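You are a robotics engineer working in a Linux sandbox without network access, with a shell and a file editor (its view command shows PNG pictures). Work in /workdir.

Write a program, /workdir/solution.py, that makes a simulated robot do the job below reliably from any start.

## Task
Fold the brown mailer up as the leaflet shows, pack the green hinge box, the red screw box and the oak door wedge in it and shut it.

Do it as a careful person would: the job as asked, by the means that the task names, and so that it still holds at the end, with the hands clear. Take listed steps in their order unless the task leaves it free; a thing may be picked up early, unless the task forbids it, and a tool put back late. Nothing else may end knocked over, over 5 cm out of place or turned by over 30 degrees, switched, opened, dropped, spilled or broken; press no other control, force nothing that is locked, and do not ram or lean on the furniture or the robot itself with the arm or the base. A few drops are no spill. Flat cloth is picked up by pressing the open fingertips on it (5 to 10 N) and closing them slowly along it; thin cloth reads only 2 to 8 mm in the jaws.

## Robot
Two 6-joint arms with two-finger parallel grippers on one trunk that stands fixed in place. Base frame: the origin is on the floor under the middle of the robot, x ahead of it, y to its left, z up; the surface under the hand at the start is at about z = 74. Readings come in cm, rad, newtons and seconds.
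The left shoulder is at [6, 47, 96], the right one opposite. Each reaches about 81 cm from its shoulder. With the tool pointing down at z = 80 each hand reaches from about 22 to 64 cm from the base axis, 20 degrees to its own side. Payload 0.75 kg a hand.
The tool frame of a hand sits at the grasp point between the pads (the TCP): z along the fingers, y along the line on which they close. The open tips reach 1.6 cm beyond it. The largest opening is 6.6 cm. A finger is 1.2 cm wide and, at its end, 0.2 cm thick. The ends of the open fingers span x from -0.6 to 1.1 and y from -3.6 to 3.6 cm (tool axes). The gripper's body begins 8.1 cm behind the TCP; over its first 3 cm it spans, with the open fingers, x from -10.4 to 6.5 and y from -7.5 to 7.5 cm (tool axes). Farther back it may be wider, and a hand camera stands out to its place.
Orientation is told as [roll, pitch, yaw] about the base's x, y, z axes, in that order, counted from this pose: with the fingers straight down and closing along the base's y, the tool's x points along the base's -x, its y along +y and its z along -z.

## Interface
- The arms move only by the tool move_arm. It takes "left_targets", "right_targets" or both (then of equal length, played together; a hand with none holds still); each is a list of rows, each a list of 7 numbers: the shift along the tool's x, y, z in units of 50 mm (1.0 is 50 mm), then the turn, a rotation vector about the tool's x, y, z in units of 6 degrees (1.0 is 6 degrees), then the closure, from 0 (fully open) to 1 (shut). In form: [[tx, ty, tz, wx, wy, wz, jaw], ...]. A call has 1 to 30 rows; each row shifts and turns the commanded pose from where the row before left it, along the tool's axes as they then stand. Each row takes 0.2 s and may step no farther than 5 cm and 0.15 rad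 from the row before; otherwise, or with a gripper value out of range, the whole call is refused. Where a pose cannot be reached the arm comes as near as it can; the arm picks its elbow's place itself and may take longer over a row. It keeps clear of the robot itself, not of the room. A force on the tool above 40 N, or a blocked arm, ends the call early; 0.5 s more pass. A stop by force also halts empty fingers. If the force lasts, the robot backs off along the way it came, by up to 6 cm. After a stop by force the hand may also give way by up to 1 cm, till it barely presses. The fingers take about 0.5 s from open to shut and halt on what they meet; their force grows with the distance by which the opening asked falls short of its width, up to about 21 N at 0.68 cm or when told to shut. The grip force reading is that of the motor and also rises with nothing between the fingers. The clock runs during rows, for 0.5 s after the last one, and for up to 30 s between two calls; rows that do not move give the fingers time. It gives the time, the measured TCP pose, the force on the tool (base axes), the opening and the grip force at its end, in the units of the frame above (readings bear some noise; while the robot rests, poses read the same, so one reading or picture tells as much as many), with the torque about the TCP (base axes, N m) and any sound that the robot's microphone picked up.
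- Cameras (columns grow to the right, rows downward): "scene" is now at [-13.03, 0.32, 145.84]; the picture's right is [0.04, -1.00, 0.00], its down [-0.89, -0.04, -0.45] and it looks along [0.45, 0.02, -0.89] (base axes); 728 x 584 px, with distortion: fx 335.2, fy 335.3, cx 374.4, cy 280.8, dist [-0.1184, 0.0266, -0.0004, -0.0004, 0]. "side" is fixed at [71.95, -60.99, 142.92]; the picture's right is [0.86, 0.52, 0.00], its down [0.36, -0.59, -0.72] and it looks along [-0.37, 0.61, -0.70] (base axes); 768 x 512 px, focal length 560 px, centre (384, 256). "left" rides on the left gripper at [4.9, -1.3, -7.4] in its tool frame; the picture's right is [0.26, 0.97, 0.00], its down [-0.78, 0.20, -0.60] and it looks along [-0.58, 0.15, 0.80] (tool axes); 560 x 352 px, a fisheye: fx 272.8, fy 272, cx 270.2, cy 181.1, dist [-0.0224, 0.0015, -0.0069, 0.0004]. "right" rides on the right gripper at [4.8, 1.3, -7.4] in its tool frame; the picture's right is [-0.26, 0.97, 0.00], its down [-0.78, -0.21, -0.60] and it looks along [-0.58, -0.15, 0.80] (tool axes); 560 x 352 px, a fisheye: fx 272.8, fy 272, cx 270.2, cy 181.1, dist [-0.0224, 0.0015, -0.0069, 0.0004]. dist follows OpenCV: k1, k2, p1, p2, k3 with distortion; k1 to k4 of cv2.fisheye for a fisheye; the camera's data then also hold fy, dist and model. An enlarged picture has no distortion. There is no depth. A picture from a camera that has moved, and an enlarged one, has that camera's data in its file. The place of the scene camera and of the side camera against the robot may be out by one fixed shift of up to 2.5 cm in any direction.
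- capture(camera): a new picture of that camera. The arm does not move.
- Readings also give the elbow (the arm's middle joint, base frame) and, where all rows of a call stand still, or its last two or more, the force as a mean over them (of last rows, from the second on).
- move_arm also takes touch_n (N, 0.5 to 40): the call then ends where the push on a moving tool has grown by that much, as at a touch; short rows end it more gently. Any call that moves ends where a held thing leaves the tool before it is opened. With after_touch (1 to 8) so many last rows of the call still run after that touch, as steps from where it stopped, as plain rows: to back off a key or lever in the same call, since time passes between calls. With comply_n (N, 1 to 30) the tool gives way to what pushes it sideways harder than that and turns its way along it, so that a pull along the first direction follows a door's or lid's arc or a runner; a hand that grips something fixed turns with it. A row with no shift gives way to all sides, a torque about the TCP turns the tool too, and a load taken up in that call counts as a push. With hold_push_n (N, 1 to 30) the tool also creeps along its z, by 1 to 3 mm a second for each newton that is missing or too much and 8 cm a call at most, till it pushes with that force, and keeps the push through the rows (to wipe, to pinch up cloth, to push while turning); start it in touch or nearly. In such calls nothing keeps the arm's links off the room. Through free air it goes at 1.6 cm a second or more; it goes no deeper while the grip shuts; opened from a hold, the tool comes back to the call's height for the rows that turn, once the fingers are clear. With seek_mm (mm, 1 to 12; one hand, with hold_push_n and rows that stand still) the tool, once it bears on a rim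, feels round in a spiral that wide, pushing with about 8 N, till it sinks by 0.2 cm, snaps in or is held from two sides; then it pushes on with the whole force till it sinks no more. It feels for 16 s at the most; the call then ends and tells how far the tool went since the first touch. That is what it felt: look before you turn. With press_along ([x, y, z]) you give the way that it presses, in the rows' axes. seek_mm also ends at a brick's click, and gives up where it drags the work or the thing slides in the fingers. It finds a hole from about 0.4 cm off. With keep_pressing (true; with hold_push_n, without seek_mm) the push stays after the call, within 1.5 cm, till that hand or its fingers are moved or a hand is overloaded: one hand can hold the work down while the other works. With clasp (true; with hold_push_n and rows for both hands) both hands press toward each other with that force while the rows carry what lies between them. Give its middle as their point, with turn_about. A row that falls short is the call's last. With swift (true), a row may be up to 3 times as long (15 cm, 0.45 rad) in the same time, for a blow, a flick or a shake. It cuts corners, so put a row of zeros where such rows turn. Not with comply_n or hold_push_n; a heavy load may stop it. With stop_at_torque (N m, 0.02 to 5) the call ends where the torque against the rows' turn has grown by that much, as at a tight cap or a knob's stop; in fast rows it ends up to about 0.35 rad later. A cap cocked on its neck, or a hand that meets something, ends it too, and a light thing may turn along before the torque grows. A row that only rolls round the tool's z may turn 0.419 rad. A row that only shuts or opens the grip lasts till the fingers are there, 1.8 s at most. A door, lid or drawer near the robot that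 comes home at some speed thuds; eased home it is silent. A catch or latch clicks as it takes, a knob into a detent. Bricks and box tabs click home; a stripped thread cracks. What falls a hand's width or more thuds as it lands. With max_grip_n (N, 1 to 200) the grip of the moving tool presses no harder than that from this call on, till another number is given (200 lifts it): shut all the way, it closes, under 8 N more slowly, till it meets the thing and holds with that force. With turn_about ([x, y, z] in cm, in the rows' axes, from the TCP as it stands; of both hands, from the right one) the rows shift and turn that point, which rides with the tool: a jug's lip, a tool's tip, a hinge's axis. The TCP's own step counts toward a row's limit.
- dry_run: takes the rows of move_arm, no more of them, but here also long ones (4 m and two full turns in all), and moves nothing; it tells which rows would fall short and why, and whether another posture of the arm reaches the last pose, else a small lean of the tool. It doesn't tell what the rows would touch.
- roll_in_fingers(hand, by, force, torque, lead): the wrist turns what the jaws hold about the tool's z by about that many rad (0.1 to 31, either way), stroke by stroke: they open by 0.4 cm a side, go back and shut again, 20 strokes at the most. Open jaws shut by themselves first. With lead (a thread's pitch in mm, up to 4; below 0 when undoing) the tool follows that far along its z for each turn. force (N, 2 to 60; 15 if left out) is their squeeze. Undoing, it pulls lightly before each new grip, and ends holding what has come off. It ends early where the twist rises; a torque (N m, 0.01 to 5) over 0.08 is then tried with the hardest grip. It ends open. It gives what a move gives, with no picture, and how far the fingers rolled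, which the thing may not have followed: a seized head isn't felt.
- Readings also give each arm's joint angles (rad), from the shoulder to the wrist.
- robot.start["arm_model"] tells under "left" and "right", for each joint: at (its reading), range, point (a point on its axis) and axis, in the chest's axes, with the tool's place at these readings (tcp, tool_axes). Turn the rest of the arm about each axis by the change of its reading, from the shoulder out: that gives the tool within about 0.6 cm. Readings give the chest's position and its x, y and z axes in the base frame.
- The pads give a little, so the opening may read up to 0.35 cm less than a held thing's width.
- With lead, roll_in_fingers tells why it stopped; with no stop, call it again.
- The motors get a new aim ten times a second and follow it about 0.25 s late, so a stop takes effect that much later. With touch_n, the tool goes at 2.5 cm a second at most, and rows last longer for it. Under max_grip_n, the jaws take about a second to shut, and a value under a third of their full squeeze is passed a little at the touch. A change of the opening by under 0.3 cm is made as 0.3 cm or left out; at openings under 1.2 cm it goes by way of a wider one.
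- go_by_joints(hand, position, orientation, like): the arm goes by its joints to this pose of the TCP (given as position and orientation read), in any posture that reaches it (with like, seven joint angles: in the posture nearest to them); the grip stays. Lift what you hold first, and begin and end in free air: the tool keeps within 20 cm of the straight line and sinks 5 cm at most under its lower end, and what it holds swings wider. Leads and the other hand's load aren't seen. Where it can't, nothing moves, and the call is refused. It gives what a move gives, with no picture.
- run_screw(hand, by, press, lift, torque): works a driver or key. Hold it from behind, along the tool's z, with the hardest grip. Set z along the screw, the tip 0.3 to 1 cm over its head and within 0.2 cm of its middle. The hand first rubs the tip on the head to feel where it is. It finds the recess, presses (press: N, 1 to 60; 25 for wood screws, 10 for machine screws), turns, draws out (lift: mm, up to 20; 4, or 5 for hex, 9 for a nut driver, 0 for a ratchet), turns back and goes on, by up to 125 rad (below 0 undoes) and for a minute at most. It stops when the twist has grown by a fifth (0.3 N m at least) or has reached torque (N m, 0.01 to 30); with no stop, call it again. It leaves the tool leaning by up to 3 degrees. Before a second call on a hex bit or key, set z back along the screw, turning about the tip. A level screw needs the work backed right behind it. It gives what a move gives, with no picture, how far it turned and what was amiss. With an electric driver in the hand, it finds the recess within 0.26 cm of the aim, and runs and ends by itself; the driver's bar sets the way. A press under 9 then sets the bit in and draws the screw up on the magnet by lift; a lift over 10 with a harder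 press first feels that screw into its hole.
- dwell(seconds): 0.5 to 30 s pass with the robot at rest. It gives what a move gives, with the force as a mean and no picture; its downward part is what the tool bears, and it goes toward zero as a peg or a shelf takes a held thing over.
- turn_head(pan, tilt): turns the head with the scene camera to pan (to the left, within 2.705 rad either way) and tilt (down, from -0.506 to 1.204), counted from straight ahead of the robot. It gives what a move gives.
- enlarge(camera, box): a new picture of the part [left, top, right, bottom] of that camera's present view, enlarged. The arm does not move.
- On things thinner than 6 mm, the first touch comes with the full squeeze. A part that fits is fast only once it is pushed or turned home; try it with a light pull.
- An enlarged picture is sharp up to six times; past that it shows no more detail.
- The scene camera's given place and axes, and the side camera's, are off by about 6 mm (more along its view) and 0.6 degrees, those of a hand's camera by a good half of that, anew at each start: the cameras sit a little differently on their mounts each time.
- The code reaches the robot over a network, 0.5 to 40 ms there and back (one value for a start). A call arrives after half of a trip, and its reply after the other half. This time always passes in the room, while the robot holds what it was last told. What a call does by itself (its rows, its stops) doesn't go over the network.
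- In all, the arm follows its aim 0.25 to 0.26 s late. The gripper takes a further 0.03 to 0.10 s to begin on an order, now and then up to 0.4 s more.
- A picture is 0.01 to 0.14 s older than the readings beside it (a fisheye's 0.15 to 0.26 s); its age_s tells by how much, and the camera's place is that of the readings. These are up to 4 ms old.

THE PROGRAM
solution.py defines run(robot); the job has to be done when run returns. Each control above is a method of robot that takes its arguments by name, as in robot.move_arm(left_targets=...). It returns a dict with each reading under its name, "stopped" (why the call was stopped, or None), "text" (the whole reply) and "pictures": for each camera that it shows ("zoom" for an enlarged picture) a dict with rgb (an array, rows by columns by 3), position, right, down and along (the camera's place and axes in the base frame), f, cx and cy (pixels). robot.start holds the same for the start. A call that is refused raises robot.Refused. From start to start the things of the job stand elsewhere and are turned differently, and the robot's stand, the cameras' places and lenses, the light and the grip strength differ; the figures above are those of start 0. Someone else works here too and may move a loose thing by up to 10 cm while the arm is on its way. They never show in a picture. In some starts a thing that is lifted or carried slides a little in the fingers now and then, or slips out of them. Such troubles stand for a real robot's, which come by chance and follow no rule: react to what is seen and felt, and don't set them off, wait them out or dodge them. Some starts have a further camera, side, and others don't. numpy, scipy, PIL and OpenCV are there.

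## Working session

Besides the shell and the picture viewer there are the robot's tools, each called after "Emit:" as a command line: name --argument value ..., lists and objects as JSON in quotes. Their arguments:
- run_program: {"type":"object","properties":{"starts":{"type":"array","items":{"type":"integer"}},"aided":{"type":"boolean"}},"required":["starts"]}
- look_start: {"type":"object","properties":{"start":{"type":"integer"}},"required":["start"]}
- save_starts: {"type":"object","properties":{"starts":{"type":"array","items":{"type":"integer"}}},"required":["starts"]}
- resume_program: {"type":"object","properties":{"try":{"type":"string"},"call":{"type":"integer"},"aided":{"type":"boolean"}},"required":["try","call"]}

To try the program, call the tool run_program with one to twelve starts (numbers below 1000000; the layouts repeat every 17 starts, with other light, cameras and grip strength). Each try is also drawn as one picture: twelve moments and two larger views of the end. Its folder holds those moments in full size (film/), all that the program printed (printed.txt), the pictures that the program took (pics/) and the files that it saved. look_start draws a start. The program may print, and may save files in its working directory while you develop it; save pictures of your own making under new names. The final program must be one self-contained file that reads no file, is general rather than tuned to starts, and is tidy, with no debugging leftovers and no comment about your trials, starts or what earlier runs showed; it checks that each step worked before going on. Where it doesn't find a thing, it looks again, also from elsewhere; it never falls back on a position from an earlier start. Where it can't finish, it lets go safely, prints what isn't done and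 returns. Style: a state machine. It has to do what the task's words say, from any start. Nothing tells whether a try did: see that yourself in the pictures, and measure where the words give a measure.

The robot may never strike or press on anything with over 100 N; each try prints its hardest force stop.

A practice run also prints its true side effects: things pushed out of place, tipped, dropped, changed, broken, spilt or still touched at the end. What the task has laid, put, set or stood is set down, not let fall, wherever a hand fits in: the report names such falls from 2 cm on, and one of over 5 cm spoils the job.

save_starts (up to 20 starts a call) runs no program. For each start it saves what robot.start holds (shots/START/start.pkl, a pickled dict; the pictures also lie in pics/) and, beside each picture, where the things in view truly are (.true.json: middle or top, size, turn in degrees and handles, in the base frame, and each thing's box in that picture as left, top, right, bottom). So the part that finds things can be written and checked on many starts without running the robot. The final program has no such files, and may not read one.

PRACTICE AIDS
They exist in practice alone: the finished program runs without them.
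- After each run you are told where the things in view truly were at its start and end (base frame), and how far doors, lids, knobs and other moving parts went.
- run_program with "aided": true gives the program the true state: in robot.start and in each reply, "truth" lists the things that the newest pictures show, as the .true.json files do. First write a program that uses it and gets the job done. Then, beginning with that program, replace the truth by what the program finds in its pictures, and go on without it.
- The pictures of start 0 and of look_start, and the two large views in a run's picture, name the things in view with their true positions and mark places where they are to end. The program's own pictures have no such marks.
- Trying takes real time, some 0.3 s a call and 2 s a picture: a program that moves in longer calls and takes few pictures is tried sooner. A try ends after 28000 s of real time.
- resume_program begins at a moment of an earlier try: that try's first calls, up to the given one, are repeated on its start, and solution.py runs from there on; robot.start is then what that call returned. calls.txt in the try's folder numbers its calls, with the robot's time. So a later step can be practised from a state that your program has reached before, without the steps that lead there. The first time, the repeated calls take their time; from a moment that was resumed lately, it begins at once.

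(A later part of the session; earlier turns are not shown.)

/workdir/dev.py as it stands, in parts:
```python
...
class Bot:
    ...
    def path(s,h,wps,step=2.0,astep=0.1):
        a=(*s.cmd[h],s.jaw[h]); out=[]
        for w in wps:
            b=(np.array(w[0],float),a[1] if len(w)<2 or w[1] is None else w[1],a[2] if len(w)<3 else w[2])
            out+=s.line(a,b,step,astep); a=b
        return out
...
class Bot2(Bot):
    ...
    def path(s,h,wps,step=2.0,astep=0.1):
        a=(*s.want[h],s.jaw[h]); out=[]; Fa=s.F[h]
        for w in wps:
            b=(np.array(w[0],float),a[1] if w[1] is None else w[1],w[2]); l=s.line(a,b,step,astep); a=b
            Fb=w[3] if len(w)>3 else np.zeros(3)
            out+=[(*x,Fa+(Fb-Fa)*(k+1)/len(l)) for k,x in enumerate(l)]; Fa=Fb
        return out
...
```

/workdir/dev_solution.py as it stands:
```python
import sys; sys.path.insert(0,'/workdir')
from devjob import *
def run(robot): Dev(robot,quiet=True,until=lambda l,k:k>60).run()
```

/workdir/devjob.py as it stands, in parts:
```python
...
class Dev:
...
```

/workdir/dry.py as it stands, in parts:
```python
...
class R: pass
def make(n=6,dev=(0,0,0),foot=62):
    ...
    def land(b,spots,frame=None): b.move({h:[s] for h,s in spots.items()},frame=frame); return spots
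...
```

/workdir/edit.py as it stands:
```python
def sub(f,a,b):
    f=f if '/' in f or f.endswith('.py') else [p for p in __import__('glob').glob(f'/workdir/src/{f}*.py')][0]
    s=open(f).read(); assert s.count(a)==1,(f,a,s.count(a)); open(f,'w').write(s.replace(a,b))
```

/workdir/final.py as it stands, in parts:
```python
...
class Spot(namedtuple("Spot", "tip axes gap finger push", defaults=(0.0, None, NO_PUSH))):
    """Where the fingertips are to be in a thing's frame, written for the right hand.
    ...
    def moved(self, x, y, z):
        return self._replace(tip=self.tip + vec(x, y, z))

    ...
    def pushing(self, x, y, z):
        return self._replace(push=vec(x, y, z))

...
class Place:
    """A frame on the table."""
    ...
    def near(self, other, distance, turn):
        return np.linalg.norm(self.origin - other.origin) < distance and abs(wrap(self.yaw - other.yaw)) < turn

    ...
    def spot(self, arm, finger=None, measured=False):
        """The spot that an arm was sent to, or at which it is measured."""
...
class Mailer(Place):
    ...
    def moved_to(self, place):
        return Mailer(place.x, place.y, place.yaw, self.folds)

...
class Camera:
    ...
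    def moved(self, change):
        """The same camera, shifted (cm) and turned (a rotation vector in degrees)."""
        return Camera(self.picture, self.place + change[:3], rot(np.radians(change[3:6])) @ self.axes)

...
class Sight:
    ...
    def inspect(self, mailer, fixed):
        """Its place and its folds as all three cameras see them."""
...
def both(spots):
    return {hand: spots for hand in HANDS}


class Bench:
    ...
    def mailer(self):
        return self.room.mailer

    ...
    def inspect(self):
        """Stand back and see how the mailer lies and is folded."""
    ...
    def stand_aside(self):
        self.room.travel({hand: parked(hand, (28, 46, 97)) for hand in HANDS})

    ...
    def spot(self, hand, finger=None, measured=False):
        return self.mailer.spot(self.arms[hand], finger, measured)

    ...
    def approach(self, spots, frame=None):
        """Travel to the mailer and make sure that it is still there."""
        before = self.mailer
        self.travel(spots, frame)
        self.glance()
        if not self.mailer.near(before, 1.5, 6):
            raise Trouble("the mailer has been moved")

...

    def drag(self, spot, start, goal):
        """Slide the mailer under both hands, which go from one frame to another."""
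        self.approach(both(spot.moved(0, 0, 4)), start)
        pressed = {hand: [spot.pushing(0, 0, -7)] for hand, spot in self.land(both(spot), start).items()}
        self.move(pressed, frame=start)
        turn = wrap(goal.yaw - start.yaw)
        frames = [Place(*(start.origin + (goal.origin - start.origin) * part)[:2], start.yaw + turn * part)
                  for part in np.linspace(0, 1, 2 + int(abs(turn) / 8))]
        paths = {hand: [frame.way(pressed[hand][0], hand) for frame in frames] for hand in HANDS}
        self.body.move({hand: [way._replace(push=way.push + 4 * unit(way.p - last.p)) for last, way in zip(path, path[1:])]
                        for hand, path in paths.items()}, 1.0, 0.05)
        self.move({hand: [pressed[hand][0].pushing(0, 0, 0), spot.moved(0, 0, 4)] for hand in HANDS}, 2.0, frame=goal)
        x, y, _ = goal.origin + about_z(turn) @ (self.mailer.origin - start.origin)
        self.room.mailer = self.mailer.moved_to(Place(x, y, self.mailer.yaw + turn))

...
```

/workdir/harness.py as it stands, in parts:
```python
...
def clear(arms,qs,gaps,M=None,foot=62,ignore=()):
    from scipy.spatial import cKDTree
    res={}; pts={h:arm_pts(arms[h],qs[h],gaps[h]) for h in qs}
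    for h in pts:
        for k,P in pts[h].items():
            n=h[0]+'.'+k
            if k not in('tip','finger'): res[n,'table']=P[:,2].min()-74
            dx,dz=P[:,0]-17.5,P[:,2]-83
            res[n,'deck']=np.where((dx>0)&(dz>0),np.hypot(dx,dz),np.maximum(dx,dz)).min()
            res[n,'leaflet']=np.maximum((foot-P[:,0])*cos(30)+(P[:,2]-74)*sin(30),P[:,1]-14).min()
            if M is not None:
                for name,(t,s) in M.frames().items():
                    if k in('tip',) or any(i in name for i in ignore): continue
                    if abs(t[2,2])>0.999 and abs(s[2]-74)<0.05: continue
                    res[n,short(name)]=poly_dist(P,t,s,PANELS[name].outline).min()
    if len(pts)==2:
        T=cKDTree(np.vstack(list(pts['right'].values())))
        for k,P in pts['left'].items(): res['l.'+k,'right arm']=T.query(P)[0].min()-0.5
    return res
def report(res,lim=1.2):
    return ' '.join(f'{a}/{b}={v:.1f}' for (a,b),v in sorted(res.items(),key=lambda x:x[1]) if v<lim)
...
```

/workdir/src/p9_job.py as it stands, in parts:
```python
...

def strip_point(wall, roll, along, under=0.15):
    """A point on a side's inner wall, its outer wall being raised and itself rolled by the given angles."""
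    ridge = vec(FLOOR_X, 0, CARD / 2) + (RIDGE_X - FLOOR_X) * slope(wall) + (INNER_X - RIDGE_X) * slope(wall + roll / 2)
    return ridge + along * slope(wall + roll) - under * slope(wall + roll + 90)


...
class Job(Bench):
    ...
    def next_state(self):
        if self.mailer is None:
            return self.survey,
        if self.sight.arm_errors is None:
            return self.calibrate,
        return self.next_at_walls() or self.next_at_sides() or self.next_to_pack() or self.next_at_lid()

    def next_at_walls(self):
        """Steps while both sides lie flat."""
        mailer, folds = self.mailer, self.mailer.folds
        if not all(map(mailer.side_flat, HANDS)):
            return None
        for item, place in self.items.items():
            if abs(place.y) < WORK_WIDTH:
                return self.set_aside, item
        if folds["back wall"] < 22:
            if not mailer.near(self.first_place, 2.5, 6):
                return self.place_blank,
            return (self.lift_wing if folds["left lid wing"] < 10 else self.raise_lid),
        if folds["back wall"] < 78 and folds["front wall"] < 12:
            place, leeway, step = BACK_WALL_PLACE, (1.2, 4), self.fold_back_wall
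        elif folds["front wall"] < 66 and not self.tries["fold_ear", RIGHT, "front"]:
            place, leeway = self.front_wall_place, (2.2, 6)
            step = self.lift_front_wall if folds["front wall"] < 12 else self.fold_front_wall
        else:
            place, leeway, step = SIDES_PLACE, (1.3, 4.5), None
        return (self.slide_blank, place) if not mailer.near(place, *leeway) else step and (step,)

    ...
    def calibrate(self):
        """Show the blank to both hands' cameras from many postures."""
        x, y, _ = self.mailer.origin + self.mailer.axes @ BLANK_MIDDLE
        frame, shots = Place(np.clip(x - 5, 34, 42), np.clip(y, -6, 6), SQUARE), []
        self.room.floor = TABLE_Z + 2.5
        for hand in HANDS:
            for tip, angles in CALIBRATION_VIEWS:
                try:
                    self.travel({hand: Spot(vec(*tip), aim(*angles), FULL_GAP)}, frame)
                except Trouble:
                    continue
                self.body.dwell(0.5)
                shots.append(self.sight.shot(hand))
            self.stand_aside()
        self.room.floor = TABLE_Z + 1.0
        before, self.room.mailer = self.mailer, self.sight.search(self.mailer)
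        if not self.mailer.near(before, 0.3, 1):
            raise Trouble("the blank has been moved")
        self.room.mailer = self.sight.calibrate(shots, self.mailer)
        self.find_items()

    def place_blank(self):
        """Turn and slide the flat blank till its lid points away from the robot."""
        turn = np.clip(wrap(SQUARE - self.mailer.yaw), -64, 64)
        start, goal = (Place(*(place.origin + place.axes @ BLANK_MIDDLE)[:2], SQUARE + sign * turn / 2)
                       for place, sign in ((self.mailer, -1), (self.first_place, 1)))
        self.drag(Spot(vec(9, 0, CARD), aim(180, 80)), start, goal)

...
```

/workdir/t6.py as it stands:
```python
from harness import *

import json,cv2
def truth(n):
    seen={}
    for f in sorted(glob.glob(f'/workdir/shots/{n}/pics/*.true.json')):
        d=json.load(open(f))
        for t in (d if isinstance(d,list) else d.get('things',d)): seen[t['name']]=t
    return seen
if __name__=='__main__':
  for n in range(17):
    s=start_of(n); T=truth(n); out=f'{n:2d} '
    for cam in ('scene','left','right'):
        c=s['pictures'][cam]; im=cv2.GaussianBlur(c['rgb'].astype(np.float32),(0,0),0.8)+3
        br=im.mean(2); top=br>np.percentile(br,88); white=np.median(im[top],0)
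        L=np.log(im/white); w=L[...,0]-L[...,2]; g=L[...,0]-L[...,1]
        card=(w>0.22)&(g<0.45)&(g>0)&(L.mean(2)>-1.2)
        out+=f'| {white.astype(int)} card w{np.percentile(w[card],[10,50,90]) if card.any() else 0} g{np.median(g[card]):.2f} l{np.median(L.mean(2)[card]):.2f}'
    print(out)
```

```bash
cd /workdir && export OMP_NUM_THREADS=1 && cat > t36.py <<'EOF'
from dry import *
for n in range(17):
    job=make(n,foot=61 if n==10 else 64); job.items={}; out=[]
    for k in range(4):
        if job.mailer.near(job.first_place,2.5,6): break
        job.worst={}; m0=job.mailer
        try: job.place_blank(); out.append(report(job.worst,1.0)); job.inspect()
        except Trouble as e: out.append('TROUBLE '+str(e)); break
    print(n,out)
EOF
python3 t36.py > /tmp/a.txt; python3 -c "
from edit import sub
sub('p9','self.drag(Spot(vec(9, 0, CARD), aim(180, 80)), start, goal)','self.drag(Spot(vec(9.4, 0, CARD), aim(180, 78)), start, goal)')"; python3 t36.py > /tmp/b.txt; paste /tmp/a.txt /tmp/b.txt | sed 's/right arm/R/g' | cut -c1-260
```

```text
0 ['l.d405/R=0.7']	0 ['']
1 ['l.d405/R=0.7', 'l.d405/R=0.7', 'l.d405/R=0.7']	1 ['', '', '']
2 ['l.d405/R=0.7']	2 ['']
3 ['l.d405/R=-0.3']	3 ['l.d405/R=0.6']
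4 ['l.d405/R=0.8']	4 ['']
5 ['l.d405/R=-0.2']	5 ['']
6 ['l.d405/R=0.8']	6 ['']
7 ['l.d405/R=0.7']	7 ['']
8 ['l.d405/R=-0.5']	8 ['l.d405/R=-0.0']
9 ['l.d405/R=0.7']	9 ['']
10 ['l.d405/R=-0.4']	10 ['l.d405/R=0.1']
11 ['l.d405/R=0.7']	11 ['']
12 ['l.d405/R=-0.4']	12 ['l.d405/R=0.5']
13 ['l.d405/R=0.7', 'l.d405/R=0.7']	13 ['', '']
14 ['TROUBLE the left arm has no posture for the next step']	14 ['TROUBLE the left hand cannot reach [37. -9. 76.]']
15 ['l.d405/R=0.7', 'l.d405/R=0.7']	15 ['', '']
16 ['l.d405/R=0.3']	16 ['']
```

```bash
cd /workdir && export OMP_NUM_THREADS=1 && cat > _e.py <<'EOF'
from edit import sub
sub('p8','''    def drag(self, spot, start, goal):
        """Slide the mailer under both hands, which go from one frame to another."""
        self.approach(both(spot.moved(0, 0, 4)), start)
        pressed = {hand: [spot.pushing(0, 0, -7)] for hand, spot in self.land(both(spot), start).items()}
''','''    def drag(self, spot, start, goal, hands=HANDS):
        """Slide the mailer under the hands, which go from one frame to another."""
        self.approach(dict.fromkeys(hands, spot.moved(0, 0, 4)), start)
        pressed = {hand: [spot.pushing(0, 0, -7)] for hand, spot in self.land(dict.fromkeys(hands, spot), start).items()}
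''')
sub('p8','''for frame in frames] for hand in HANDS}''','''for frame in frames] for hand in hands}''')
sub('p8','''spot.moved(0, 0, 4)] for hand in HANDS}, 2.0, frame=goal)''','''spot.moved(0, 0, 4)] for hand in hands}, 2.0, frame=goal)''')
sub('p9','''            if not mailer.near(self.first_place, 2.5, 6):
                return self.place_blank,
''','''            if not mailer.near(self.first_place, 2.5, 6):
                return (self.fetch_blank if abs(middle_of(mailer).y) > 12 else self.place_blank),
''')
sub('p9','''def strip_point(''','''def middle_of(blank, turn=0):
    """A frame at the middle of the flat blank, turned from square by an angle."""
    return Place(*(blank.origin + blank.axes @ BLANK_MIDDLE)[:2], SQUARE + turn)


def strip_point(''')
sub('p9','''        x, y, _ = self.mailer.origin + self.mailer.axes @ BLANK_MIDDLE
        frame, shots = Place(np.clip(x - 5, 34, 42), np.clip(y, -6, 6), SQUARE), []
''','''        middle = middle_of(self.mailer)
        frame, shots = Place(np.clip(middle.x - 5, 34, 42), np.clip(middle.y, -6, 6), SQUARE), []
''')
sub('p9','''    def place_blank(self):''','''    def fetch_blank(self):
        """Slide the blank in with one hand from where the other cannot reach it."""
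        start = middle_of(self.mailer)
        self.stand_aside()
        self.drag(Spot(vec(0, 0, CARD), aim(180, 78), 4), start, middle_of(self.first_place), [LEFT if start.y > 0 else RIGHT])

    def place_blank(self):''')
sub('p9','''        start, goal = (Place(*(place.origin + place.axes @ BLANK_MIDDLE)[:2], SQUARE + sign * turn / 2)
                       for place, sign in ((self.mailer, -1), (self.first_place, 1)))
''','''        start, goal = middle_of(self.mailer, -turn / 2), middle_of(self.first_place, turn / 2)
''')
sub('t36.py','try: job.place_blank();','try: job.next_state()[0]();')
EOF
python3 _e.py; python3 t36.py | sed 's/right arm/R/g'; cat > t37.py <<'EOF'
from dry import *
# blanks moved by someone
rng=np.random.default_rng(0)
for n in range(17):
  for k in range(3):
    job=make(n,foot=61 if n==10 else 64); job.items={}; out=[]; m=job.mailer; a=rng.uniform(0,360)
    job.room.mailer=m.moved_to(Place(m.x+10*cos(a),m.y+10*sin(a),m.yaw+rng.uniform(-15,15))); m=job.mailer
    for k in range(5):
        if job.mailer.near(job.first_place,2.5,6): break
        job.worst={}
        try: job.next_state()[0](); out.append(report(job.worst,0.0)); job.inspect()
        except Trouble as e: out.append('TROUBLE '+str(e)); break
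    if any(out): print(n,middle_of(m).origin[:2],round(m.yaw),out)
EOF
python3 t37.py
```

```text
0 ['', '']
1 ['', '', '']
2 ['']
3 ['l.d405/R=0.6']
4 ['']
5 ['']
6 ['']
7 ['']
8 ['', '']
9 ['']
10 ['l.d405/R=0.1']
11 ['']
12 ['l.d405/R=0.5']
13 ['', '']
14 ['', '']
15 ['', '']
16 ['']
5 [24.71 -8.14] -85 ['l.rail/deck=-1.3 r.rail/deck=-0.5']
6 [ 46.24 -10.95] -102 ['TROUBLE the left arm has no posture for the next step']
9 [24.62  2.45] -53 ['l.rail/deck=-1.8 l.cube/deck=-1.1']
13 [48.26  4.03] 32 ['TROUBLE the right arm has no posture for the next step']
13 [28.28  4.86] 42 ['l.rail/deck=-1.8 l.cube/deck=-1.1', '']
16 [19.96 -3.67] -95 ['l.rail/deck=-2.0 r.rail/deck=-1.6 r.cube/deck=-1.2 r.finger/deck=-1.1 l.finger/deck=-0.2']
```

```bash
cd /workdir && export OMP_NUM_THREADS=1 && cat > _e.py <<'EOF'
from edit import sub
sub('p9','''                return (self.fetch_blank if abs(middle_of(mailer).y) > 12 else self.place_blank),
''','''                middle = middle_of(mailer)
                return (self.fetch_blank if np.hypot((middle.x - 38) / 9.5, middle.y / 13) > 1 else self.place_blank),
''')
sub('p9','''        """Slide the blank in with one hand from where the other cannot reach it."""
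        start = middle_of(self.mailer)
        self.stand_aside()
        self.drag(Spot(vec(0, 0, CARD), aim(180, 78), 4), start, middle_of(self.first_place), [LEFT if start.y > 0 else RIGHT])
''','''        """Slide the blank in with one hand from where both cannot get at it."""
        start, goal = middle_of(self.mailer), middle_of(self.first_place)
        spot = Spot(vec(0, np.clip(goal.x - start.x, -6, 6), CARD), aim(180, 78), 4)
        self.stand_aside()
        self.drag(spot, start, goal, [LEFT if start.y > 0 else RIGHT])
''')
EOF
python3 _e.py; python3 t36.py | sed 's/right arm/R/g' | tr '\n' ' '; python3 t37.py; cat > solution.py <<'EOF'
import sys; sys.path.insert(0,'/workdir')
from devjob import *
def run(robot): Dev(robot,ck=('081_start22',22),until=lambda l,k:k>23 or 'press' in l,tweak=lambda j:setattr(j,'floor_before',{})).run()
EOF
```

```text
0 ['', ''] 1 ['', '', ''] 2 [''] 3 ['l.d405/R=0.6'] 4 [''] 5 [''] 6 [''] 7 [''] 8 ['', ''] 9 [''] 10 ['l.d405/R=0.1'] 11 [''] 12 ['l.d405/R=0.5'] 13 ['', ''] 14 ['', ''] 15 ['', ''] 16 [''] 
```

Emit:
resume_program --try "081_start22" --call 429 --aided true

```text
start 22: the program ran to its end; ended at 818 s after 20 calls; force stops 0; side effects: none; picture: runs/082_start22/film.png
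truly, at the start (base frame, cm): brown mailer middle [29.8, -7.0, 74.1], turned -79.0 degrees; green hinge box middle [30.5, 29.2, 74.9], turned -118.0 degrees; brown mailer inside top [30.2, -6.9, 74.3], turned -79.0 degrees; red screw box middle [37.9, -42.3, 74.9], turned -9.0 degrees; oak door wedge middle [25.5, -35.6, 74.9], turned 133.0 degrees; brown mailer left outer wall middle [27.4, 5.5, 74.1], turned to -0.0 degrees (shut 90.0, open 0.0); brown mailer left wall top middle [26.7, 8.9, 74.1], turned to 0.0 degrees (shut 90.0, open 0.0); brown mailer left back ear middle [36.1, 6.1, 74.1], turned to 0.0 degrees (shut 90.0, open 0.0); brown mailer left inner wall middle [26.1, 12.3, 74.1], turned to 0.0 degrees (shut 90.0, open 0.0); brown mailer left front ear middle [19.1, 2.9, 74.1], turned to -0.0 degrees (shut 90.0, open 0.0); brown mailer back wall middle [38.4, -5.4, 74.1], turned to -0.0 degrees (shut 90.0, open 0.0); brown mailer front wall middle [21.1, -8.6, 74.1], turned to 0.0 degrees (shut 90.0, open 0.0); brown mailer left lid wing middle [44.9, 6.8, 74.1], turned to 0.0 degrees (shut 90.0, open 0.0); brown mailer right inner wall middle [33.4, -26.3, 74.1], turned to 0.0 degrees (shut 90.0, open 0.0); brown mailer lid middle [46.9, -3.8, 74.1], turned to -0.0 degrees (shut 90.0, open 0.0); brown mailer right wall top middle [32.8, -23.0, 74.1], turned to 0.0 degrees (shut 90.0, open 0.0)
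truly, at the end (base frame, cm): brown mailer middle [38.8, -0.3, 74.1], turned -91.0 degrees; green hinge box middle [30.8, 41.5, 74.9], turned -1.0 degrees; brown mailer inside top [39.2, -0.3, 74.3], turned -91.0 degrees; red screw box middle [37.9, -42.3, 74.9], turned -9.0 degrees; oak door wedge middle [29.9, -52.2, 74.9], turned 179.0 degrees; brown mailer left lid wing middle [46.7, 10.4, 85.6], turned to 2.1 degrees (shut 90.0, open 0.0); brown mailer right lid wing middle [46.6, -11.2, 85.6], turned to 0.3 degrees (shut 90.0, open 0.0); brown mailer left wall top middle [38.9, 8.9, 80.5], turned to 79.9 degrees (shut 90.0, open 0.0); brown mailer right wall top middle [38.7, -9.6, 80.5], turned to 78.9 degrees (shut 90.0, open 0.0); brown mailer left outer wall middle [38.9, 9.3, 77.3], turned to 89.6 degrees (shut 90.0, open 0.0); brown mailer right outer wall middle [38.7, -9.9, 77.3], turned to 89.7 degrees (shut 90.0, open 0.0); brown mailer left front ear middle [35.7, 9.0, 77.2], turned to 89.5 degrees (shut 90.0, open 0.0); brown mailer right front ear middle [35.5, -9.6, 77.2], turned to 89.5 degrees (shut 90.0, open 0.0); brown mailer left inner wall middle [38.9, 8.6, 77.5], turned to 99.3 degrees (shut 90.0, open 0.0); brown mailer right inner wall middle [38.7, -9.2, 77.5], turned to 100.3 degrees (shut 90.0, open 0.0); brown mailer left back ear middle [42.1, 8.9, 77.2], turned to 89.5 degrees (shut 90.0, open 0.0)
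truly, parts that move: brown mailer left outer wall turns from 90 (shut) to 0 (open) degrees: -0 at the start, -0 to 90.3 on the way, 89.6 at the end; brown mailer left wall top turns from 90 (shut) to 0 (open) degrees: 0 at the start, -0.1 to 88.6 on the way, 79.9 at the end; brown mailer left back ear turns from 90 (shut) to 0 (open) degrees: 0 at the start, -32.6 to 153.8 on the way, 89.5 at the end; brown mailer left inner wall turns from 90 (shut) to 0 (open) degrees: 0 at the start, -0.1 to 111.3 on the way, 99.3 at the end; brown mailer left front ear turns from 90 (shut) to 0 (open) degrees: -0 at the start, -31.8 to 152.5 on the way, 89.5 at the end; brown mailer back wall turns from 90 (shut) to 0 (open) degrees: -0 at the start, -0.3 to 149.3 on the way, 83.5 at the end; brown mailer front wall turns from 90 (shut) to 0 (open) degrees: 0 at the start, 0 to 147.9 on the way, 86.7 at the end; brown mailer left lid wing turns from 90 (shut) to 0 (open) degrees: 0 at the start, -13.1 to 39.1 on the way, 2.1 at the end
   * 437 heard click, click
   * 441 heard click, click
[22] @429 roll_sides t818: B=90 lid=-23 F=90 lO=89 lI=72 rO=90 rI=69 lFE=90 lBE=90 lW=1 rFE=90 rBE=90 rW=-1 TK=2 lT=80 rT=79 |[39.1, -0.0, 0] -90 t0
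```

```bash
cd /workdir && cp dev_solution.py solution.py
```

```text
(no output)
```

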